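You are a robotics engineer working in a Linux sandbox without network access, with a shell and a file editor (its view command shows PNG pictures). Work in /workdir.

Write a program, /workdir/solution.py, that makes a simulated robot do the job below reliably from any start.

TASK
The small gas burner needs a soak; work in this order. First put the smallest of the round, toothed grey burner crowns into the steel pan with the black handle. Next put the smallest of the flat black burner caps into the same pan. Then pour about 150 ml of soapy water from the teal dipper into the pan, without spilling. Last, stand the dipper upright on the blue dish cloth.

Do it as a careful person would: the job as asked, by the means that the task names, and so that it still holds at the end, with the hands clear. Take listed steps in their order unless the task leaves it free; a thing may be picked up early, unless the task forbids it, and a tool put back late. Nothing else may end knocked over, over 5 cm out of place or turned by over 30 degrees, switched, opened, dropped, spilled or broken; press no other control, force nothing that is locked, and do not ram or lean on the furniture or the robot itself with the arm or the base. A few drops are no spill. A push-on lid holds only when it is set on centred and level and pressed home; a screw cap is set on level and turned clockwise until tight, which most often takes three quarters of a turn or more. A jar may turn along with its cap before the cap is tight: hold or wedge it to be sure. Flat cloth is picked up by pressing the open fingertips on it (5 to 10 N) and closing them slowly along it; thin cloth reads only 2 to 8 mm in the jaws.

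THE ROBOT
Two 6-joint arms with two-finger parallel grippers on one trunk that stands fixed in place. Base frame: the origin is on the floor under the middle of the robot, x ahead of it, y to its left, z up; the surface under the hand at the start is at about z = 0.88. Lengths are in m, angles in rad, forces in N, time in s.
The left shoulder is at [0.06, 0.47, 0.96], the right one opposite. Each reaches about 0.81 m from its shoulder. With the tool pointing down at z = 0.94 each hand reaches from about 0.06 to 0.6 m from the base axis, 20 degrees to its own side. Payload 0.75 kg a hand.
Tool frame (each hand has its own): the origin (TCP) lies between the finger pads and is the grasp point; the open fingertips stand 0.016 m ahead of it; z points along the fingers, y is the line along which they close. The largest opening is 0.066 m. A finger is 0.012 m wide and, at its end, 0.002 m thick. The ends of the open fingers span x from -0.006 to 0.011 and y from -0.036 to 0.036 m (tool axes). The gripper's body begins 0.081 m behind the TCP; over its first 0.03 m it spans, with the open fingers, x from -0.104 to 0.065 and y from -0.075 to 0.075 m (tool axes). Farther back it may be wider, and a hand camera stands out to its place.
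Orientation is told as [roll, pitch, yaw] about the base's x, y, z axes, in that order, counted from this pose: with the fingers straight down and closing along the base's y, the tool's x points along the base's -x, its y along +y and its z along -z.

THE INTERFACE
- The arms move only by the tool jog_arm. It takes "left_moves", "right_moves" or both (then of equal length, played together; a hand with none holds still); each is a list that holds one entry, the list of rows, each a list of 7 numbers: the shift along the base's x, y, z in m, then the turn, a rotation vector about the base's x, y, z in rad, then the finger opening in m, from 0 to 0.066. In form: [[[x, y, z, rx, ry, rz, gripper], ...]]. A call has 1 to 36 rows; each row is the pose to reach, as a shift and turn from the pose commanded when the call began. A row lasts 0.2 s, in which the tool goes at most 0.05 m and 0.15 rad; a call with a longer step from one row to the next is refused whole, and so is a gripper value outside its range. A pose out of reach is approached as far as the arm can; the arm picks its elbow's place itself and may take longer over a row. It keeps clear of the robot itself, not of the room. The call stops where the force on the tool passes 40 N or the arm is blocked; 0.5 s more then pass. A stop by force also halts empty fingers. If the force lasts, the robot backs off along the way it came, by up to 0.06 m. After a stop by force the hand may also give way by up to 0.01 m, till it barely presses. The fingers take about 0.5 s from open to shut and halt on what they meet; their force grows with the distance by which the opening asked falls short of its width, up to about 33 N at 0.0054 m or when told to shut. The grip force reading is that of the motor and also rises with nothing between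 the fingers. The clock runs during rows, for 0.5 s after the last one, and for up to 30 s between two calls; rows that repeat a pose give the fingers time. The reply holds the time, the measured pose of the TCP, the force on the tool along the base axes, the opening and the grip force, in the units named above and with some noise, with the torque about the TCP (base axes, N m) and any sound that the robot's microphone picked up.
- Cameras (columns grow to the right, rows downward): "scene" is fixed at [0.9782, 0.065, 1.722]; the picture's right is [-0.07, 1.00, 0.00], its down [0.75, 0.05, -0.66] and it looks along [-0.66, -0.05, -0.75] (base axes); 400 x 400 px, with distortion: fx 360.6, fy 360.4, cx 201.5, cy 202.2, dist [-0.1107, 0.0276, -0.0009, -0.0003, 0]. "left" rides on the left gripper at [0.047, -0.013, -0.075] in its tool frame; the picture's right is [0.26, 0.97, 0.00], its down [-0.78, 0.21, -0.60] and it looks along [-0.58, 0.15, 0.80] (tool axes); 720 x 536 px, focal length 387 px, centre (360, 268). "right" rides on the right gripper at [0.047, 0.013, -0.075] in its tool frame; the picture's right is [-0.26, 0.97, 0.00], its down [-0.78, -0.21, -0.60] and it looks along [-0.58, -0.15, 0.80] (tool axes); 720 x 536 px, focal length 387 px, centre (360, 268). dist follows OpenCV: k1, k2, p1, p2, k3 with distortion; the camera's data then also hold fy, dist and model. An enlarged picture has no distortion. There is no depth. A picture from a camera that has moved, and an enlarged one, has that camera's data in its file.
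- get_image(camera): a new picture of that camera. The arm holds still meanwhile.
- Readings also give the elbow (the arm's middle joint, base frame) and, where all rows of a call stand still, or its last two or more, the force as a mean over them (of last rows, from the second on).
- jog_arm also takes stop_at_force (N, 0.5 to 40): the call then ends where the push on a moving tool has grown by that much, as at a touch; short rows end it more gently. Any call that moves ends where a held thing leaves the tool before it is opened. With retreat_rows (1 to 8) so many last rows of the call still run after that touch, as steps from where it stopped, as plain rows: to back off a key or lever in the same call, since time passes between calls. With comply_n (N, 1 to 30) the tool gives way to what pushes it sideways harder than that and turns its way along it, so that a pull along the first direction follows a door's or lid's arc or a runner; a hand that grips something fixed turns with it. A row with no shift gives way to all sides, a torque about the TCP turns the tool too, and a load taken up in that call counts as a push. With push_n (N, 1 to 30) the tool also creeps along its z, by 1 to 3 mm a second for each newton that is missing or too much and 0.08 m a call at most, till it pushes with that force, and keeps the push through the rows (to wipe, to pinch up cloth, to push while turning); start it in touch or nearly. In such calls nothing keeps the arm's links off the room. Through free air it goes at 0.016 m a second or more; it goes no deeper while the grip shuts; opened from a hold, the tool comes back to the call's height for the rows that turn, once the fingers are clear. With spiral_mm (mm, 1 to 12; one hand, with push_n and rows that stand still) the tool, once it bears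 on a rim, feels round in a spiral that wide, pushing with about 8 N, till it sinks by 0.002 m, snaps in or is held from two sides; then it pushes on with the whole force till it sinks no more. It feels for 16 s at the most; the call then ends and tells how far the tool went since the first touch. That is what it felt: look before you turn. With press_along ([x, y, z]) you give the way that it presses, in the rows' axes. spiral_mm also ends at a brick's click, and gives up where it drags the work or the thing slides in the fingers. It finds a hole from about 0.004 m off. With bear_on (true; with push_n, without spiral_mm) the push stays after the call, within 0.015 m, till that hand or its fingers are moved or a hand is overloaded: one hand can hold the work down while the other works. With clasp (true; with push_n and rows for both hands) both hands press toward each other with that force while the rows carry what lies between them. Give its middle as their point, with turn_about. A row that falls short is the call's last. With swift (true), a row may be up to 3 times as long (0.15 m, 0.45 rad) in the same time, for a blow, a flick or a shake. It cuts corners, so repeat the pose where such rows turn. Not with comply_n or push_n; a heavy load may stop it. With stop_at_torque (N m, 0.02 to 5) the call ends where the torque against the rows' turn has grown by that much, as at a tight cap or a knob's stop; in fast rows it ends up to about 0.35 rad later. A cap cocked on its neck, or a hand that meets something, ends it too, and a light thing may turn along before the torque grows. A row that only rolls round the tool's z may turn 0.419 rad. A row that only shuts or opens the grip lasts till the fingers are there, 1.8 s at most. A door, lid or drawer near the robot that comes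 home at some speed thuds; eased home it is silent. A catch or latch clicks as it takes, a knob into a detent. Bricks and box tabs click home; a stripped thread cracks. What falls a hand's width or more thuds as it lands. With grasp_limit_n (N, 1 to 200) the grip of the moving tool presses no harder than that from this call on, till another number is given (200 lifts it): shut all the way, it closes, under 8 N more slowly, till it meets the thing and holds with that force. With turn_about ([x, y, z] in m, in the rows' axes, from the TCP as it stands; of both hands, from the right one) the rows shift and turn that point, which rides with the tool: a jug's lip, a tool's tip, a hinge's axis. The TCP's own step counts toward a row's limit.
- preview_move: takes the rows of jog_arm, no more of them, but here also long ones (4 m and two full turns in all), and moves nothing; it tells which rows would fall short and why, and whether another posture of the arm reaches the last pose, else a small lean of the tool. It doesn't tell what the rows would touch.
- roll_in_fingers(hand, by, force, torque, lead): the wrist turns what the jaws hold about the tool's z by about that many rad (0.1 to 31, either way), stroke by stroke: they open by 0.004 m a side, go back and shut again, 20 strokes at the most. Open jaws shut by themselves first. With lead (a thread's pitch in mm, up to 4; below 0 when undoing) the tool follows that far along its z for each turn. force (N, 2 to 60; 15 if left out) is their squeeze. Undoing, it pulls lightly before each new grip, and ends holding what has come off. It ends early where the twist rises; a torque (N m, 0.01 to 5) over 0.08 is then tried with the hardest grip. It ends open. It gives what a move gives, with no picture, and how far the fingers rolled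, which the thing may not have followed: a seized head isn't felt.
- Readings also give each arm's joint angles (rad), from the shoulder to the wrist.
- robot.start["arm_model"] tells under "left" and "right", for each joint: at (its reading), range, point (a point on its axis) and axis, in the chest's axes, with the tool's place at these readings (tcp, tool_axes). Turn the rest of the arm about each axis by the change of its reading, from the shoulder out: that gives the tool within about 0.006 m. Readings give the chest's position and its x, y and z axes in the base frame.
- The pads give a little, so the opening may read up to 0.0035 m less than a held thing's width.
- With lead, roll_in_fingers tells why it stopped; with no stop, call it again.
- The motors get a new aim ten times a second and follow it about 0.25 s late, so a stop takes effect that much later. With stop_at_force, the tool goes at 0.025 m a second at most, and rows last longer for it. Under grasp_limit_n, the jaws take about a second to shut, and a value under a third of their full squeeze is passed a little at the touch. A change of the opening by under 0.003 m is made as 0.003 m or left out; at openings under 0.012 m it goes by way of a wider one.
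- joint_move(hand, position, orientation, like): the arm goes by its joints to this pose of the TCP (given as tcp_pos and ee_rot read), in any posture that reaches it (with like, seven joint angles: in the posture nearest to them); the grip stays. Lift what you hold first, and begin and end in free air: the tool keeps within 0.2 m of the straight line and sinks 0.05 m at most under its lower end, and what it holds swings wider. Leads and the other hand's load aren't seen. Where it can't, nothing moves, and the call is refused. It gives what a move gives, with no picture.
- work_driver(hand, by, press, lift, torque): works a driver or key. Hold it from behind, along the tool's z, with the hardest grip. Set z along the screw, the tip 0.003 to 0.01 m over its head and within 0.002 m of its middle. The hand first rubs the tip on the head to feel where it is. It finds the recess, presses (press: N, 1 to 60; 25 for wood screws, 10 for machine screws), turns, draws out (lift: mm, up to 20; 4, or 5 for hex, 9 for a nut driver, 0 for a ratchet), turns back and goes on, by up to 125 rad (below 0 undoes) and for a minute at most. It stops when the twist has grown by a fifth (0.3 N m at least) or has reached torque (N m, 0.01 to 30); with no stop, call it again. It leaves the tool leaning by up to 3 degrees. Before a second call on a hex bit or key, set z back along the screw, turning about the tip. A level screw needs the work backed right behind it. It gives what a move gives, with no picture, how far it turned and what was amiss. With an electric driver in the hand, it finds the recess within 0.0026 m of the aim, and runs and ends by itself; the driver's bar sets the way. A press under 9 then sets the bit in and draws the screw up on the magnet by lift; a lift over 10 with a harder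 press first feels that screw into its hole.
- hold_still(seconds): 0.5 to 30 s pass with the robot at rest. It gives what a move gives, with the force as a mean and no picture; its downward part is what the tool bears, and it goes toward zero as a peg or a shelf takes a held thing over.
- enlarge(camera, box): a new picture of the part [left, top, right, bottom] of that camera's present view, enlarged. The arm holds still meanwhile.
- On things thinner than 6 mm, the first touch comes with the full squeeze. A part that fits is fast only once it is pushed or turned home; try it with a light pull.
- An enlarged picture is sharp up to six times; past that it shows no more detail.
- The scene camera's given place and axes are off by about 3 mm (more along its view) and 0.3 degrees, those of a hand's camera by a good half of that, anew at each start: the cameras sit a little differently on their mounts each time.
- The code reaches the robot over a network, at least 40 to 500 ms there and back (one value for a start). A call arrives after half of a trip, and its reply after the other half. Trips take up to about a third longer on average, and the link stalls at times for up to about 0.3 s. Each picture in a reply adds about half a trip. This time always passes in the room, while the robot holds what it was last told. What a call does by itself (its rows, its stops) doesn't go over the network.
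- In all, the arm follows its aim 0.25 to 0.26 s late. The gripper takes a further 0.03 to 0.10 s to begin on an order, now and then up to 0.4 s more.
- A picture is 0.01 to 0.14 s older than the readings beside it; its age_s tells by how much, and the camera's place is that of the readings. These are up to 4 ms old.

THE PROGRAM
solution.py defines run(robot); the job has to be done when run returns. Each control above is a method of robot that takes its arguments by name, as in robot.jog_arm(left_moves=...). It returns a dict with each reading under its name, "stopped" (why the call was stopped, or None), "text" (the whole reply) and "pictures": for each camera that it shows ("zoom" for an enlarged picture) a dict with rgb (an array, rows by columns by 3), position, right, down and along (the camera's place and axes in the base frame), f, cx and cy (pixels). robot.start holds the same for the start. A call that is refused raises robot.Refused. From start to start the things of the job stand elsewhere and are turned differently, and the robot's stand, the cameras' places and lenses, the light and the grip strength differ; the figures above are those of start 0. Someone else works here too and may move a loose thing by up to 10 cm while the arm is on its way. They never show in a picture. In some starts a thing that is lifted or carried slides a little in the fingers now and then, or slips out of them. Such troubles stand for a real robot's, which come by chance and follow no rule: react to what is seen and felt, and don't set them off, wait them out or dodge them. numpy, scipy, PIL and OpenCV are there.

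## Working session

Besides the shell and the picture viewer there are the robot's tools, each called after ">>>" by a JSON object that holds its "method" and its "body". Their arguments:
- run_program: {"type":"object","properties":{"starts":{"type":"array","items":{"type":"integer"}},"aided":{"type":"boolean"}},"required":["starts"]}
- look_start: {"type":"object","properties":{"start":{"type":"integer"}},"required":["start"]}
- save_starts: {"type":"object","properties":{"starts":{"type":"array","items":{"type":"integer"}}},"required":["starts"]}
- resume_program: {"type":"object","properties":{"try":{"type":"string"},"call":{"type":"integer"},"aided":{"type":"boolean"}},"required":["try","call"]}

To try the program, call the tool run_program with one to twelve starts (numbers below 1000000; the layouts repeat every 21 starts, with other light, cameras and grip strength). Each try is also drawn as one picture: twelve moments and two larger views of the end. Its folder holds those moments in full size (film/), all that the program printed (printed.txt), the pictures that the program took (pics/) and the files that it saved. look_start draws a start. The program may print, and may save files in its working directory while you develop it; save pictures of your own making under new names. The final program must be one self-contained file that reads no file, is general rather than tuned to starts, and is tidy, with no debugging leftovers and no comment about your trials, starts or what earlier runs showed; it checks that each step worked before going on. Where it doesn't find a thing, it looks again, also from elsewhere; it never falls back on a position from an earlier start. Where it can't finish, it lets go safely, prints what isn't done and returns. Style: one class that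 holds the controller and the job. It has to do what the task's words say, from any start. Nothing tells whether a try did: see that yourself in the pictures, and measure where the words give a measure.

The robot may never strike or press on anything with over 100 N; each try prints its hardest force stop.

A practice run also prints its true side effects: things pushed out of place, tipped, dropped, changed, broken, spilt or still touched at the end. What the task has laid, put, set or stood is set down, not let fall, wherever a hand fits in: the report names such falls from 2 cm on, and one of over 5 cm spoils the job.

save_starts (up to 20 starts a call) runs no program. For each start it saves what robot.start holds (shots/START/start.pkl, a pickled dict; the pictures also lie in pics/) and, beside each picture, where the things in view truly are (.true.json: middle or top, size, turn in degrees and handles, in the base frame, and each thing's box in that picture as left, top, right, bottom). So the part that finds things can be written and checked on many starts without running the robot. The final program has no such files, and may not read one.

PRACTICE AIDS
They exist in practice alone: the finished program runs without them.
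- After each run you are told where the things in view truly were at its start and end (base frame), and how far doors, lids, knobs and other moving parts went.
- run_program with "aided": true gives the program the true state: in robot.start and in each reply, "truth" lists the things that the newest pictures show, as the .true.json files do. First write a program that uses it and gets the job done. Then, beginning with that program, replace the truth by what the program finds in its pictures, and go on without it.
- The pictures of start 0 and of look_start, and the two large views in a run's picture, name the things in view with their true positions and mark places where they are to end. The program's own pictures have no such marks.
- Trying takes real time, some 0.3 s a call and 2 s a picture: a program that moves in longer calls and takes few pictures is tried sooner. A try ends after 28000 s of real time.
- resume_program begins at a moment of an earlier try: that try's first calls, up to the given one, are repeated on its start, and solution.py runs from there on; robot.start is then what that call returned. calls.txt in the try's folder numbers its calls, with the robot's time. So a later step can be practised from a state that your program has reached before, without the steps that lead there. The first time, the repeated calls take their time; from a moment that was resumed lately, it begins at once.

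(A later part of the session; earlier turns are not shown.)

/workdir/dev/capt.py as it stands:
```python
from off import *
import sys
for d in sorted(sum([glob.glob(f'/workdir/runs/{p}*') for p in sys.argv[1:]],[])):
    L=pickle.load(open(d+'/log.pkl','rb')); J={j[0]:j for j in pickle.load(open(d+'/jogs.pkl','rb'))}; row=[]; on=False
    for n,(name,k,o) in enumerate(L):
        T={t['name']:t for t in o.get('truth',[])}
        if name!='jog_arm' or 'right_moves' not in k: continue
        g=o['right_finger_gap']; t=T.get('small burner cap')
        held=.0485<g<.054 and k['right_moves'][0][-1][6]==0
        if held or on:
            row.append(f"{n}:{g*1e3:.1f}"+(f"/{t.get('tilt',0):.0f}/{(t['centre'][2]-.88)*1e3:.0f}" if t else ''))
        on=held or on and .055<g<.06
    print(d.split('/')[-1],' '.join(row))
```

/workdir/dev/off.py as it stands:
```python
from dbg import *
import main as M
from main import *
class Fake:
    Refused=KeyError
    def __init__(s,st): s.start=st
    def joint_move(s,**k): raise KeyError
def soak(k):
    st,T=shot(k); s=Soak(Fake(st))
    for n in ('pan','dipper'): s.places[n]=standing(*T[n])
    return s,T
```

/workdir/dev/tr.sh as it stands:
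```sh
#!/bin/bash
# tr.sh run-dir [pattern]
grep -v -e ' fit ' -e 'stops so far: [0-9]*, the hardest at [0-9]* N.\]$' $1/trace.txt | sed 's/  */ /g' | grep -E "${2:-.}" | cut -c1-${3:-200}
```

>>> {"method": "run_program", "body": {"starts": [233,58,243,204,216,228,237,42,44,46,48,50], "aided": true}}

```text
start 233: the program ran to its end; ended at 237 s after 107 calls; force stops 0; side effects: none; picture: runs/057_start233/film.png
truly, at the start (base frame, m): small burner crown middle [0.28, -0.223, 0.89], turned -93.0 degrees; milk pan middle [0.515, -0.064, 0.929], turned 0.0 degrees; small burner cap middle [0.443, -0.236, 0.882], turned 179.0 degrees; water dipper middle [0.322, 0.261, 0.925], turned 97.0 degrees; dish cloth middle [0.628, 0.113, 0.881], its own corners [[0.521, 0.209, 0.881], [0.529, 0.013, 0.881], [0.728, 0.02, 0.881], [0.72, 0.217, 0.881]], 100% lying open
truly, at the end (base frame, m): small burner crown middle [0.445, -0.059, 0.897], turned 131.0 degrees; milk pan middle [0.518, -0.061, 0.929], turned 1.0 degrees; small burner cap middle [0.459, -0.032, 0.897], turned 96.0 degrees; water dipper middle [0.322, 0.261, 0.925], turned 97.0 degrees; dish cloth middle [0.628, 0.113, 0.881], its own corners [[0.521, 0.209, 0.881], [0.529, 0.013, 0.881], [0.728, 0.02, 0.881], [0.72, 0.217, 0.881]], 100% lying open; wok burner crown middle [0.672, -0.253, 0.891], turned -90.0 degrees; soap bar middle [0.659, -0.357, 0.893], turned -36.0 degrees; scouring sponge middle [0.774, -0.224, 0.89]; top drawer middle [0.467, 0.375, 0.756], slid to 0.0 (shut 0.0, open 0.475)
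truly, parts that move: top drawer slides from 0 (shut) to 475 (open) mm: 0 at the start, 0 to 0 on the way, 0 at the end
Trying again: the crown is not where it was.

start 58: the program ran to its end; ended at 257 s after 102 calls; force stops 0; side effects: none; picture: runs/057_start58/film.png
truly, at the start (base frame, m): small burner crown middle [0.453, -0.209, 0.89], turned -130.0 degrees; milk pan middle [0.362, 0.016, 0.929], turned 170.0 degrees; small burner cap middle [0.369, -0.238, 0.882], turned -103.0 degrees; water dipper middle [0.352, 0.355, 0.925], turned 74.0 degrees; dish cloth middle [0.628, 0.163, 0.881], its own corners [[0.521, 0.259, 0.881], [0.529, 0.063, 0.881], [0.728, 0.07, 0.881], [0.72, 0.267, 0.881]], 100% lying open
truly, at the end (base frame, m): small burner crown middle [0.438, 0.0, 0.897], turned 89.0 degrees; milk pan middle [0.36, 0.014, 0.929], turned 170.0 degrees; small burner cap middle [0.449, 0.029, 0.897], turned 65.0 degrees; water dipper middle [0.352, 0.355, 0.925], turned 74.0 degrees; dish cloth middle [0.628, 0.163, 0.881], its own corners [[0.521, 0.259, 0.881], [0.529, 0.063, 0.881], [0.728, 0.07, 0.881], [0.72, 0.267, 0.881]], 100% lying open; wok burner crown middle [0.672, -0.203, 0.891], turned -90.0 degrees; soap bar middle [0.659, -0.307, 0.893], turned -36.0 degrees; top drawer middle [0.467, 0.425, 0.756], slid to 0.0 (shut 0.0, open 0.475); scouring sponge middle [0.774, -0.174, 0.89]
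truly, parts that move: top drawer slides from 0 (shut) to 475 (open) mm: 0 at the start, 0 to 0 on the way, 0 at the end

start 243: the program ran to its end; ended at 210 s after 99 calls; force stops 0; side effects: none; picture: runs/057_start243/film.png
truly, at the start (base frame, m): small burner crown middle [0.303, -0.32, 0.89], turned -33.0 degrees; milk pan middle [0.354, -0.121, 0.929], turned -151.0 degrees; small burner cap middle [0.492, -0.328, 0.882], turned 0.0 degrees; water dipper middle [0.383, 0.194, 0.925], turned 110.0 degrees; dish cloth middle [0.628, 0.063, 0.881], its own corners [[0.521, 0.159, 0.881], [0.529, -0.037, 0.881], [0.728, -0.03, 0.881], [0.72, 0.167, 0.881]], 100% lying open; washing up bowl middle [0.685, 0.455, 0.955], turned 0.0 degrees
truly, at the end (base frame, m): small burner crown middle [0.426, -0.085, 0.897], turned 154.0 degrees; milk pan middle [0.357, -0.121, 0.929], turned -146.0 degrees; small burner cap middle [0.418, -0.048, 0.895], turned -35.0 degrees; water dipper middle [0.383, 0.194, 0.925], turned 110.0 degrees; dish cloth middle [0.628, 0.063, 0.881], its own corners [[0.521, 0.159, 0.881], [0.529, -0.037, 0.881], [0.728, -0.03, 0.881], [0.72, 0.167, 0.881]], 100% lying open; wok burner crown middle [0.672, -0.303, 0.891], turned -90.0 degrees; soap bar middle [0.659, -0.407, 0.893], turned -36.0 degrees
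truly, parts that move: cleaning cupboard door turns from 0 (shut) to 108 (open) degrees: 0 at the start, 0 to 0 on the way, 0 at the end; top drawer slides from 0 (shut) to 475 (open) mm: 0 at the start, 0 to 0 on the way, 0 at the end

start 204: the program ran to its end; ended at 230 s after 104 calls; force stops 2, the hardest at 40 N; side effects: none; picture: runs/057_start204/film.png
truly, at the start (base frame, m): small burner crown middle [0.31, -0.102, 0.89], turned -139.0 degrees; milk pan middle [0.515, 0.036, 0.929], turned 0.0 degrees; small burner cap middle [0.396, -0.192, 0.882], turned 18.0 degrees; water dipper middle [0.361, 0.264, 0.925], turned 174.0 degrees; dish cloth middle [0.628, 0.213, 0.881], its own corners [[0.521, 0.309, 0.881], [0.529, 0.113, 0.881], [0.728, 0.12, 0.881], [0.72, 0.317, 0.881]], 100% lying open
truly, at the end (base frame, m): small burner crown middle [0.438, 0.052, 0.897], turned -14.0 degrees; milk pan middle [0.514, 0.034, 0.929], turned 0.0 degrees; small burner cap middle [0.474, 0.041, 0.895], turned -122.0 degrees; water dipper middle [0.361, 0.264, 0.925], turned 174.0 degrees; dish cloth middle [0.628, 0.213, 0.881], its own corners [[0.521, 0.309, 0.881], [0.529, 0.113, 0.881], [0.728, 0.12, 0.881], [0.72, 0.317, 0.881]], 100% lying open; wok burner crown middle [0.672, -0.153, 0.891], turned -90.0 degrees; soap bar middle [0.659, -0.257, 0.893], turned -36.0 degrees; top drawer middle [0.467, 0.475, 0.756], slid to 0.0 (shut 0.0, open 0.475); scouring sponge middle [0.774, -0.124, 0.89]
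truly, parts that move: top drawer slides from 0 (shut) to 475 (open) mm: 0 at the start, 0 to 0 on the way, 0 at the end

start 216: the program ran to its end; ended at 239 s after 119 calls; force stops 0; side effects: none; picture: runs/057_start216/film.png
truly, at the start (base frame, m): small burner crown middle [0.343, -0.082, 0.89], turned -143.0 degrees; milk pan middle [0.515, 0.037, 0.929], turned 0.0 degrees; small burner cap middle [0.479, -0.231, 0.882], turned 126.0 degrees; water dipper middle [0.347, 0.298, 0.925], turned -11.0 degrees; dish cloth middle [0.628, 0.213, 0.881], its own corners [[0.521, 0.31, 0.881], [0.529, 0.113, 0.881], [0.728, 0.12, 0.881], [0.72, 0.317, 0.881]], 100% lying open; wok burner ring middle [0.615, -0.428, 0.883], turned -90.0 degrees
truly, at the end (base frame, m): small burner crown middle [0.445, 0.04, 0.897], turned -105.0 degrees; milk pan middle [0.512, 0.038, 0.929], turned 3.0 degrees; small burner cap middle [0.437, 0.073, 0.896], turned 121.0 degrees; water dipper middle [0.347, 0.298, 0.925], turned -11.0 degrees; dish cloth middle [0.628, 0.213, 0.881], its own corners [[0.521, 0.31, 0.881], [0.529, 0.113, 0.881], [0.728, 0.12, 0.881], [0.72, 0.317, 0.881]], 100% lying open; wok burner crown middle [0.672, -0.153, 0.891], turned -90.0 degrees; soap bar middle [0.659, -0.257, 0.893], turned -36.0 degrees; top drawer middle [0.467, 0.475, 0.756], slid to 0.0 (shut 0.0, open 0.475); scouring sponge middle [0.774, -0.124, 0.89]
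truly, parts that move: top drawer slides from 0 (shut) to 475 (open) mm: 0 at the start, 0 to 0 on the way, 0 at the end; cleaning cupboard door turns from 0 (shut) to 108 (open) degrees: 0 at the start, 0 to 0 on the way, 0 at the end
Trying again: the cap is not where it was.

start 228: the program ran to its end; ended at 208 s after 100 calls; force stops 0; side effects: none; picture: runs/057_start228/film.png
truly, at the start (base frame, m): small burner crown middle [0.363, -0.237, 0.89], turned 178.0 degrees; milk pan middle [0.515, -0.014, 0.929], turned 0.0 degrees; small burner cap middle [0.439, -0.207, 0.882], turned 169.0 degrees; water dipper middle [0.335, 0.309, 0.925], turned 54.0 degrees; dish cloth middle [0.628, 0.163, 0.881], its own corners [[0.521, 0.259, 0.881], [0.529, 0.063, 0.881], [0.728, 0.07, 0.881], [0.72, 0.267, 0.881]], 100% lying open
truly, at the end (base frame, m): small burner crown middle [0.45, -0.014, 0.897], turned 17.0 degrees; milk pan middle [0.519, -0.017, 0.929], turned -1.0 degrees; small burner cap middle [0.477, 0.001, 0.897], turned 39.0 degrees; water dipper middle [0.335, 0.309, 0.925], turned 54.0 degrees; dish cloth middle [0.628, 0.163, 0.881], its own corners [[0.521, 0.259, 0.881], [0.529, 0.063, 0.881], [0.728, 0.07, 0.881], [0.72, 0.267, 0.881]], 100% lying open; wok burner crown middle [0.672, -0.203, 0.891], turned -90.0 degrees; soap bar middle [0.659, -0.307, 0.893], turned -36.0 degrees; scouring sponge middle [0.774, -0.174, 0.89]; top drawer middle [0.467, 0.425, 0.756], slid to 0.0 (shut 0.0, open 0.475)
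truly, parts that move: top drawer slides from 0 (shut) to 475 (open) mm: 0 at the start, 0 to 0 on the way, 0 at the end

start 237: the program ran to its end; ended at 252 s after 106 calls; force stops 0; side effects: none; picture: runs/057_start237/film.png
truly, at the start (base frame, m): small burner crown middle [0.343, -0.082, 0.89], turned -143.0 degrees; milk pan middle [0.515, 0.037, 0.929], turned 0.0 degrees; small burner cap middle [0.479, -0.231, 0.882], turned 126.0 degrees; water dipper middle [0.347, 0.298, 0.925], turned -11.0 degrees; dish cloth middle [0.628, 0.213, 0.881], its own corners [[0.521, 0.31, 0.881], [0.529, 0.113, 0.881], [0.728, 0.12, 0.881], [0.72, 0.317, 0.881]], 100% lying open; wok burner ring middle [0.615, -0.428, 0.883], turned -90.0 degrees
truly, at the end (base frame, m): small burner crown middle [0.437, 0.037, 0.897], turned -80.0 degrees; milk pan middle [0.503, 0.015, 0.929], turned -6.0 degrees; small burner cap middle [0.463, 0.033, 0.898], turned -133.0 degrees; water dipper middle [0.347, 0.298, 0.925], turned -11.0 degrees; dish cloth middle [0.628, 0.213, 0.881], its own corners [[0.521, 0.31, 0.881], [0.529, 0.113, 0.881], [0.728, 0.12, 0.881], [0.72, 0.317, 0.881]], 100% lying open; wok burner crown middle [0.672, -0.153, 0.891], turned -90.0 degrees; soap bar middle [0.659, -0.257, 0.893], turned -36.0 degrees; top drawer middle [0.467, 0.475, 0.756], slid to 0.0 (shut 0.0, open 0.475); scouring sponge middle [0.774, -0.124, 0.89]
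truly, parts that move: top drawer slides from 0 (shut) to 475 (open) mm: 0 at the start, 0 to 0 on the way, 0 at the end; cleaning cupboard door turns from 0 (shut) to 108 (open) degrees: 0 at the start, 0 to 0 on the way, 0 at the end

start 42: the program ran to its end; ended at 242 s after 100 calls; force stops 0; side effects: none; picture: runs/057_start42/film.png
truly, at the start (base frame, m): small burner crown middle [0.314, -0.317, 0.89], turned 63.0 degrees; milk pan middle [0.342, -0.009, 0.929], turned -171.0 degrees; small burner cap middle [0.344, -0.175, 0.882], turned -70.0 degrees; water dipper middle [0.38, 0.265, 0.925], turned 96.0 degrees; dish cloth middle [0.628, 0.113, 0.881], its own corners [[0.521, 0.209, 0.881], [0.529, 0.013, 0.881], [0.728, 0.02, 0.881], [0.72, 0.217, 0.881]], 100% lying open
truly, at the end (base frame, m): small burner crown middle [0.418, 0.001, 0.897], turned -76.0 degrees; milk pan middle [0.342, -0.009, 0.929], turned -171.0 degrees; small burner cap middle [0.43, 0.031, 0.897], turned -171.0 degrees; water dipper middle [0.38, 0.265, 0.925], turned 96.0 degrees; dish cloth middle [0.628, 0.113, 0.881], its own corners [[0.521, 0.209, 0.881], [0.529, 0.013, 0.881], [0.728, 0.02, 0.881], [0.72, 0.217, 0.881]], 100% lying open; wok burner crown middle [0.672, -0.253, 0.891], turned -90.0 degrees; top drawer middle [0.467, 0.375, 0.756], slid to 0.0 (shut 0.0, open 0.475)
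truly, parts that move: top drawer slides from 0 (shut) to 475 (open) mm: 0 at the start, 0 to 0 on the way, 0 at the end

start 44: the program ran to its end; ended at 325 s after 149 calls; force stops 0; side effects: none; picture: runs/057_start44/film.png
truly, at the start (base frame, m): small burner crown middle [0.28, -0.223, 0.89], turned -93.0 degrees; milk pan middle [0.515, -0.064, 0.929], turned 0.0 degrees; small burner cap middle [0.443, -0.236, 0.882], turned 179.0 degrees; water dipper middle [0.322, 0.261, 0.925], turned 97.0 degrees; dish cloth middle [0.628, 0.113, 0.881], its own corners [[0.521, 0.209, 0.881], [0.529, 0.013, 0.881], [0.728, 0.02, 0.881], [0.72, 0.217, 0.881]], 100% lying open
truly, at the end (base frame, m): small burner crown middle [0.448, -0.055, 0.897], turned 28.0 degrees; milk pan middle [0.515, -0.063, 0.929], turned -2.0 degrees; small burner cap middle [0.431, -0.028, 0.897], turned 140.0 degrees; water dipper middle [0.322, 0.261, 0.925], turned 97.0 degrees; dish cloth middle [0.628, 0.113, 0.881], its own corners [[0.521, 0.209, 0.881], [0.529, 0.013, 0.881], [0.728, 0.02, 0.881], [0.72, 0.217, 0.881]], 100% lying open; wok burner crown middle [0.672, -0.253, 0.891], turned -90.0 degrees; soap bar middle [0.659, -0.357, 0.893], turned -36.0 degrees; top drawer middle [0.467, 0.375, 0.756], slid to 0.0 (shut 0.0, open 0.475); scouring sponge middle [0.774, -0.224, 0.89]
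truly, parts that move: top drawer slides from 0 (shut) to 475 (open) mm: 0 at the start, 0 to 0 on the way, 0 at the end
Trying again: the crown is not where it was.
Trying again: the fingers missed the crown.

start 46: the program ran to its end; ended at 196 s after 94 calls; force stops 0; side effects: none; picture: runs/057_start46/film.png
truly, at the start (base frame, m): small burner crown middle [0.473, -0.207, 0.89], turned -62.0 degrees; milk pan middle [0.353, -0.044, 0.929], turned -170.0 degrees; small burner cap middle [0.4, -0.295, 0.882], turned 19.0 degrees; water dipper middle [0.362, 0.16, 0.925], turned -177.0 degrees; dish cloth middle [0.628, 0.113, 0.881], its own corners [[0.521, 0.21, 0.881], [0.529, 0.013, 0.881], [0.728, 0.02, 0.881], [0.72, 0.217, 0.881]], 100% lying open; washing up bowl middle [0.685, 0.505, 0.955], turned 0.0 degrees
truly, at the end (base frame, m): small burner crown middle [0.43, -0.035, 0.897], turned -164.0 degrees; milk pan middle [0.353, -0.043, 0.929], turned -170.0 degrees; small burner cap middle [0.425, -0.003, 0.897], turned -48.0 degrees; water dipper middle [0.362, 0.16, 0.925], turned -177.0 degrees; dish cloth middle [0.628, 0.113, 0.881], its own corners [[0.521, 0.21, 0.881], [0.529, 0.013, 0.881], [0.728, 0.02, 0.881], [0.72, 0.217, 0.881]], 100% lying open; wok burner crown middle [0.672, -0.253, 0.891], turned -90.0 degrees; soap bar middle [0.659, -0.357, 0.893], turned -36.0 degrees

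start 48: the program ran to its end; ended at 248 s after 114 calls; force stops 0; side effects: small burner cap was let fall 3 cm into its place; picture: runs/057_start48/film.png
truly, at the start (base frame, m): small burner crown middle [0.343, -0.082, 0.89], turned -143.0 degrees; milk pan middle [0.515, 0.036, 0.929], turned 0.0 degrees; small burner cap middle [0.479, -0.231, 0.882], turned 126.0 degrees; water dipper middle [0.348, 0.298, 0.925], turned -11.0 degrees; dish cloth middle [0.628, 0.213, 0.881], its own corners [[0.521, 0.309, 0.881], [0.529, 0.113, 0.881], [0.728, 0.12, 0.881], [0.72, 0.317, 0.881]], 100% lying open
truly, at the end (base frame, m): small burner crown middle [0.456, 0.052, 0.897], turned -24.0 degrees; milk pan middle [0.515, 0.038, 0.929], turned -1.0 degrees; small burner cap middle [0.441, 0.077, 0.898], turned 70.0 degrees; water dipper middle [0.348, 0.298, 0.925], turned -11.0 degrees; dish cloth middle [0.628, 0.213, 0.881], its own corners [[0.521, 0.309, 0.881], [0.529, 0.113, 0.881], [0.728, 0.12, 0.881], [0.72, 0.317, 0.881]], 100% lying open; wok burner crown middle [0.672, -0.153, 0.891], turned -90.0 degrees; soap bar middle [0.659, -0.257, 0.893], turned -36.0 degrees; scouring sponge middle [0.774, -0.124, 0.89]; top drawer middle [0.467, 0.475, 0.756], slid to 0.0 (shut 0.0, open 0.475); steel wool scourer middle [0.786, -0.218, 0.896]
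truly, parts that move: top drawer slides from 0 (shut) to 475 (open) mm: 0 at the start, 0 to 0 on the way, 0 at the end; cleaning cupboard door turns from 0 (shut) to 108 (open) degrees: 0 at the start, 0 to 0 on the way, 0 at the end
Trying again: the crown is not where it was.

start 50: the program ran to its end; ended at 210 s after 97 calls; force stops 0; side effects: none; picture: runs/057_start50/film.png
truly, at the start (base frame, m): small burner crown middle [0.444, -0.205, 0.89], turned -164.0 degrees; milk pan middle [0.515, -0.063, 0.929], turned 0.0 degrees; small burner cap middle [0.489, -0.292, 0.882], turned 93.0 degrees; water dipper middle [0.383, 0.244, 0.925], turned 110.0 degrees; dish cloth middle [0.628, 0.113, 0.881], its own corners [[0.521, 0.21, 0.881], [0.529, 0.013, 0.881], [0.728, 0.02, 0.881], [0.72, 0.217, 0.881]], 100% lying open; washing up bowl middle [0.685, 0.505, 0.955], turned 0.0 degrees
truly, at the end (base frame, m): small burner crown middle [0.439, -0.057, 0.897], turned 133.0 degrees; milk pan middle [0.515, -0.063, 0.929], turned -1.0 degrees; small burner cap middle [0.469, -0.038, 0.896], turned -15.0 degrees; water dipper middle [0.383, 0.244, 0.925], turned 110.0 degrees; dish cloth middle [0.628, 0.113, 0.881], its own corners [[0.521, 0.21, 0.881], [0.529, 0.013, 0.881], [0.728, 0.02, 0.881], [0.72, 0.217, 0.881]], 100% lying open; wok burner crown middle [0.672, -0.253, 0.891], turned -90.0 degrees; soap bar middle [0.659, -0.357, 0.893], turned -36.0 degrees; scouring sponge middle [0.774, -0.224, 0.89]
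```

```bash
cd /workdir/dev; python capt.py 057; for k in 204 237 48; do echo == $k; ./tr.sh ../runs/057_start$k 'take_deeper|plan_setting|grip|move|follow|lies_in|!!|>>|take_over' 230 | awk '/take_deeper/{f=1} f'; python capd.py 057_start$k | tail -12; done
```

```text
057_start204 76:52.0/1/3 77:52.0/1/23 78:52.0/38/32 79:52.0/70/43 81:52.0/70/30 82:52.0/70/27 83:52.0/70/26 84:52.0/70/26 85:52.0/70/26 86:58.0/71/26 87:58.0/71/26 88:58.0/71/26 89:51.6/71/26 90:51.6/71/45 91:51.6/61/56 93:51.2/2/57 94:51.2/2/50 95:51.2/2/35 96:51.2/3/27 97:51.2/3/34 98:58.4/18/15 99:58.4/18/15 100:66.0/18/15
057_start216 93:52.7/0/2 94:52.7/1/19 95:52.7/46/37 96:52.7/69/39 98:52.7/70/28 99:52.7/70/26 100:52.7/70/26 101:57.5/69/26 102:57.5/69/26 103:50.2/69/26 104:50.2/68/46 105:50.2/36/56 106:50.2/31/54 108:50.2/4/73 109:50.2/2/28 110:50.2/4/46 111:50.2/5/37 112:50.2/5/32 113:58.3/20/16 114:58.3/20/16 115:65.9/20/16
057_start228 76:52.4/0/2 77:52.4/1/22 78:52.4/40/34 79:52.4/71/43 81:52.4/71/28 82:52.4/71/26 83:58.6/70/26 84:58.6/70/26 85:49.7/69/28 86:49.7/69/49 87:49.7/61/59 89:49.7/7/53 90:49.7/7/49 91:49.7/7/45 92:49.7/7/47 93:49.7/7/33 94:57.5/22/17 95:57.8/22/17 96:65.6/22/17
057_start233 81:52.5/0/3 82:52.5/1/19 83:52.5/40/34 84:52.2/71/42 86:52.2/71/27 87:52.2/71/26 88:52.2/69/26 89:52.2/69/26 90:58.1/68/26 91:58.1/68/26 92:52.2/68/26 93:52.2/68/45 94:52.2/34/58 95:52.2/35/48 97:52.2/2/49 98:52.2/3/38 99:52.2/2/40 100:52.2/5/26 101:58.1/22/17 102:58.1/22/17 103:65.9/22/17
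057_start237 78:52.5/0/3 79:52.5/1/19 80:52.5/70/44 82:52.5/70/26 83:52.5/70/29 84:52.5/70/30 85:52.5/70/26 86:52.5/70/26 87:52.5/70/26 88:57.6/67/26 89:57.6/66/25 90:57.6/66/25 91:50.5/66/26 92:50.5/66/50 93:50.5/56/54 95:50.5/6/55 96:50.5/6/46 97:50.5/6/46 98:50.5/6/48 99:50.5/6/32 100:58.5/24/18 101:58.5/24/18 102:66.0/24/18
057_start243 73:52.4/0/2 74:52.4/1/16 75:50.8/38/36 76:50.8/68/47 78:50.8/68/35 79:50.8/68/33 80:50.8/72/30 81:57.8/74/26 82:57.8/74/26 83:57.8/74/26 84:49.5/74/26 85:49.5/74/48 86:49.5/38/58 87:49.5/29/47 89:49.5/12/46 90:49.5/12/42 91:49.5/13/39 92:49.5/12/26 93:57.4/18/15 94:57.4/18/15 95:65.5/18/15
057_start42 74:52.4/0/3 75:52.4/1/20 76:52.4/38/35 77:52.4/70/44 79:52.4/70/28 80:52.4/69/28 81:52.4/70/26 82:58.4/70/26 83:58.4/70/26 84:58.4/70/26 85:51.3/70/26 86:50.8/70/50 87:50.8/41/59 88:50.8/25/50 90:50.8/4/49 91:50.8/4/40 92:50.8/4/41 93:50.8/3/30 94:57.8/21/17 95:57.8/21/17 96:65.8/21/17
057_start44 122:52.7/0/2 123:52.7/1/21 124:52.7/39/32 125:52.7/70/41 127:52.7/70/29 128:52.7/70/27 129:52.7/69/26 130:52.7/68/26 131:52.7/66/25 132:57.5/65/25 133:57.5/64/25 134:49.4/64/25 135:49.4/64/46 136:49.4/47/59 137:49.4/19/44 139:49.4/5/52 140:49.4/6/43 141:49.4/5/42 142:49.4/6/28 143:58.3/21/17 144:58.3/21/17 145:65.9/21/17
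057_start46 71:52.4/0/2 72:52.4/0/23 73:52.4/37/35 74:52.4/70/44 76:52.4/70/29 77:52.4/70/26 78:58.5/69/26 79:58.5/69/26 80:52.4/69/26 81:52.4/69/46 82:52.4/41/58 83:52.4/24/48 85:52.4/6/46 86:52.4/6/43 87:52.4/6/28 88:57.5/21/17 89:57.5/21/17 90:65.6/21/17
057_start48 88:52.5/0/3 89:52.5/1/21 90:52.5/38/36 91:52.5/70/43 93:52.5/70/30 94:52.5/70/26 95:58.6/70/26 96:58.6/70/26 97:50.2/71/27 98:50.4/87/48 99:50.4/44/61 100:50.0/31/55 102:49.6/17/67 103:49.6/18/60 104:49.6/18/48 105:57.5/23/18 106:57.5/23/18 107:65.5/23/18
057_start50 71:52.8/0/3 72:52.8/1/22 73:52.8/39/36 74:52.8/70/42 76:52.8/70/30 77:52.8/70/29 78:52.8/72/28 79:52.8/74/26 80:57.8/74/26 81:57.8/74/26 82:57.8/74/26 83:57.8/74/26 84:52.0/74/26 85:52.0/74/49 86:52.0/63/58 88:52.0/8/49 89:52.0/8/44 90:52.0/8/28 91:58.0/19/16 92:58.0/19/16 93:66.0/19/16
057_start58 75:52.9/0/2 76:52.9/1/17 77:52.9/30/30 78:52.9/70/45 80:52.9/70/30 81:52.9/70/27 82:52.9/70/26 83:52.9/69/26 84:52.9/69/26 85:57.7/66/25 86:57.7/65/25 87:57.7/65/25 88:51.4/65/26 89:51.4/65/45 90:51.4/38/58 91:51.4/33/51 93:51.4/7/50 94:51.4/7/44 95:51.1/5/29 96:58.1/22/17 97:58.1/22/17 98:65.9/22/17
== 204
 [78-90 t189 c0.3] take_deeper() -> None 
 [91-90 t189 c0.7] plan_setting() -> <[0.4583 0.0484 0.9144] y24 l30.1> 
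 [91-91 t194] follow at [ 0.4272 -0.0961 0.938 ] miss [ 0.8 -0.5 0.7] q3 1.62 gap 0.0516
 [93-93 t201] follow at [0.4351 0.0427 0.9374] miss [-2.7 3.3 3. ] q3 0.85 gap 0.0512
 [94-94 t203] follow at [0.4577 0.0474 0.9293] miss [-0.5 -1. -0. ] q3 0.69 gap 0.0512
 [94-94 t203 c0.0] move(right, <[0.4583 0.0484 0.9294] y24 l30.1>, 0.5, 0.002) -> None miss [-0.5 -1. -0. ] [-0. -0.1 -0.1] F [-19.8, -29.2, -5.2] m 0.25
 [95-95 t205] follow at [0.4597 0.0496 0.9167] miss [1.5 1.2 2.4] q3 0.70 gap 0.0512
 [96-96 t207] follow at [0.4582 0.0467 0.9076] miss [-0. -1.7 -6.7] q3 0.74 gap 0.0512
 [97-97 t208] follow at [0.4595 0.0473 0.9152] miss [ 1.2 -1.1 0.9] q3 0.72 gap 0.0512
 [95-97 t208 c0.0] move(right, <[0.4583 0.0484 0.9144] y24 l30.1>, 0.3, 0.003) -> None miss [ 1.2 -1.1 0.9] [-0.2 -0.2 0.1] F [-1.7, -1.4, -7.9] m 0.24
 [98-98 t210 c0.0] grip(right, 0.058) -> None gap 0.0584 F [-3.2, -5.8, -7.6] z 0.9206
 [99-99 t214 c0.0] move(right, <[0.4405 0.0242 1.0144] y24 l30.1>, 0.4) -> None miss [-1.1 0.6 -4.7] [-0.1 0.3 -0.2] F [0.7, 0.7, -9.3] m 0.35
 [100-100 t216 c0.0] grip(right, 0.066) -> None gap 0.066 F [11.1, 19.4, 1.7] z 1.0126
 [100-104 t229 c0.4] lies_in_pan(cap) -> True err [-6.7 0.3 1. ] yaw 0.0 true rel [35. 4. 3.] tilt 18 pan [0.439 0.037 0.88 ]
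  88: gap 58.0 tilt 71 h 26 in tool [ -1.3   0.4 -11.1] pan 2/-1
  89: gap 51.6 tilt 71 h 26 in tool [ -1.2   0.6 -11.3] pan 2/-1
  90: gap 51.6 tilt 71 h 45 in tool [ -2.2   1.1 -11.4] pan 2/-1
  91: gap 51.6 tilt 61 h 56 in tool [ -0.2  -0.3 -11.3] pan 2/-1
  93: gap 51.2 tilt 2 h 57 in tool [-0.1  8.1 -9.1] pan 2/-1
  94: gap 51.2 tilt 2 h 50 in tool [-0.2  8.1 -9.3] pan 2/-1
  95: gap 51.2 tilt 2 h 35 in tool [-0.9  7.7 -9.2] pan 2/-1
  96: gap 51.2 tilt 3 h 27 in tool [-1.   8.  -8.9] pan 2/-1
  97: gap 51.2 tilt 3 h 34 in tool [-1.2  8.6 -9.2] pan 2/-1
  98: gap 58.4 tilt 18 h 15 in tool [-12.1  17.5  13. ] pan 2/-1
  99: gap 58.4 tilt 18 h 15 in tool [-35.1   4.2 103.9] pan 2/-1
  100: gap 66.0 tilt 18 h 15 in tool [-36.4   5.6 106.5] pan 2/-1
== 237
 [80-92 t209 c0.3] take_deeper() -> None 
 [93-92 t209 c0.7] plan_setting() -> <[0.4565 0.0402 0.9144] y23 l30.1> 
 [93-93 t214] follow at [ 0.4247 -0.1017 0.9368] miss [-0.1 -0.4 -0.5] q3 1.64 gap 0.0505
 [95-95 t221] follow at [0.4334 0.0342 0.9366] miss [-2.5 2.9 2.3] q3 0.94 gap 0.0505
 [96-96 t223] follow at [0.4579 0.0384 0.9285] miss [ 1.5 -1.7 -0.9] q3 0.80 gap 0.0505
 [97-97 t225] follow at [0.4568 0.0407 0.9274] miss [ 0.3 0.6 -2. ] q3 0.77 gap 0.0505
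 [98-98 t226] follow at [0.456 0.0392 0.9296] miss [-0.5 -1. 0.3] q3 0.80 gap 0.0505
 [96-98 t226 c0.0] move(right, <[0.4565 0.0402 0.9294] y23 l30.1>, 0.5, 0.002) -> None miss [-0.5 -1. 0.3] [ 0.2 -0.1 0. ] F [15.0, 20.9, 0.0] m 0.30
 [99-99 t228] follow at [0.4557 0.0408 0.9144] miss [-0.8 0.6 0. ] q3 0.81 gap 0.0505
 [99-99 t228 c0.0] move(right, <[0.4565 0.0402 0.9144] y23 l30.1>, 0.3, 0.003) -> None miss [-0.8 0.6 0. ] [-0.1 -0. -0.2] F [-3.0, -4.6, 3.1] m 0.28
 [100-100 t231 c0.0] grip(right, 0.058) -> None gap 0.0585 F [-7.4, -13.1, -0.1] z 0.9128
 [101-101 t235 c0.0] move(right, <[0.4386 0.0161 1.0144] y23 l30.1>, 0.4) -> None miss [-1.2 0.9 1.8] [0. 0.1 0.2] F [2.3, 2.0, -5.9] m 0.43
 [102-102 t238 c0.0] grip(right, 0.066) -> None gap 0.066 F [-7.3, -8.9, -4.1] z 1.0168
 [102-106 t250 c0.5] lies_in_pan(cap) -> True err [-4.9 9.2 3. ] yaw 0.0 true rel [34.1 6.3 1. ] tilt 24 pan [0.4289 0.0267 0.88 ]
  90: gap 57.6 tilt 66 h 25 in tool [  6.1  -7.3 -17.2] pan 0/-1
  91: gap 50.5 tilt 66 h 26 in tool [  6.   -6.5 -18.5] pan 0/-1
  92: gap 50.5 tilt 66 h 50 in tool [  6.4  -7.1 -18.6] pan 0/-1
  93: gap 50.5 tilt 56 h 54 in tool [ 10.9  -7.4 -17.8] pan 0/-1
  95: gap 50.5 tilt 6 h 55 in tool [  8.9 -11.1 -18. ] pan 0/-1
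  96: gap 50.5 tilt 6 h 46 in tool [  8.8  -9.9 -17.8] pan 0/-1
  97: gap 50.5 tilt 6 h 46 in tool [  9.2 -10.3 -17.5] pan 0/-1
  98: gap 50.5 tilt 6 h 48 in tool [  9.5 -10.  -18.4] pan 0/-1
  99: gap 50.5 tilt 6 h 32 in tool [  9.2 -10.5 -17.7] pan 0/-1
  100: gap 58.5 tilt 24 h 18 in tool [ 5.4 -6.9 -4.5] pan 0/-1
  101: gap 58.5 tilt 24 h 18 in tool [-20.7 -27.2  97.6] pan 0/-1
  102: gap 66.0 tilt 24 h 18 in tool [-20.  -27.1  98.8] pan 0/-1
== 48
 [90-98 t201 c0.4] take_deeper() -> None 
 [99-98 t201 c0.7] plan_setting() -> <[0.4496 0.0718 0.921 ] y83 l34.4> 
 [99-100 t213] follow at [ 0.4374 -0.0855 0.9304] miss [-1.7 1.6 -1.4] q3 1.55 gap 0.05
 [102-102 t218] follow at [0.4473 0.0498 0.9416] miss [0.4 0.2 0.6] q3 0.84 gap 0.0496
 [103-103 t219] follow at [0.4481 0.0711 0.9357] miss [-1.5 -0.7 -0.4] q3 0.65 gap 0.0496
 [103-103 t219 c0.0] move(right, <[0.4496 0.0718 0.936 ] y83 l34.4>, 0.5, 0.002) -> None miss [-1.5 -0.7 -0.4] [-0.1 0.1 0.2] F [-20.8, -24.8, -4.2] m 0.22
 [104-104 t221] follow at [0.4511 0.0731 0.9219] miss [1.5 1.2 0.9] q3 0.66 gap 0.0496
 [104-104 t221 c0.0] move(right, <[0.4496 0.0718 0.921 ] y83 l34.4>, 0.3, 0.003) -> None miss [1.5 1.2 0.9] [-0.2 -0.3 -0.1] F [5.6, 5.2, 5.9] m 0.20
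 [105-105 t223 c0.0] grip(right, 0.058) -> None gap 0.0575 F [5.5, 6.1, 5.8] z 0.9200
 [106-106 t227 c0.0] move(right, <[0.4315 0.0479 1.021 ] y83 l34.4>, 0.4) -> None miss [ 0.4 -0.5 0.4] [ 0.1 0. -0.1] F [-1.7, -1.1, -9.0] m 0.31
 [107-107 t229 c0.0] grip(right, 0.066) -> None gap 0.0655 F [-1.8, -0.7, -1.4] z 1.0196
 [107-114 t247 c0.8] lies_in_pan(cap) -> True err [10.5 -2.7 3. ] yaw 0.0 true rel [ 1. 34.2 1. ] tilt 23 pan [0.44 0.0428 0.88 ]
  95: gap 58.6 tilt 70 h 26 in tool [-5.5 -7.2 -3.4] pan 0/-1
  96: gap 58.6 tilt 70 h 26 in tool [ -6.  -10.1 -16.2] pan 0/-1
  97: gap 50.2 tilt 71 h 27 in tool [ -5.1  -7.2 -18.6] pan 0/-1
  98: gap 50.4 tilt 87 h 48 in tool [ -0.9  -7.3 -18.3] pan 0/-1
  99: gap 50.4 tilt 44 h 61 in tool [  0.4   1.5 -18.1] pan 0/-1
  100: gap 50.0 tilt 31 h 55 in tool [  7.7  -2.8 -20.6] pan 0/-1
  102: gap 49.6 tilt 17 h 67 in tool [  8.9  -5.  -21.4] pan 0/-1
  103: gap 49.6 tilt 18 h 60 in tool [  8.7  -5.7 -20.9] pan 0/-1
  104: gap 49.6 tilt 18 h 48 in tool [  9.8  -5.1 -21.3] pan 0/-1
  105: gap 57.5 tilt 23 h 18 in tool [-3.1 -9.2  4.6] pan 0/-1
  106: gap 57.5 tilt 23 h 18 in tool [-29.9   4.7 104.6] pan 0/-1
  107: gap 65.5 tilt 23 h 18 in tool [-29.2   4.7 102.8] pan 0/-1
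```

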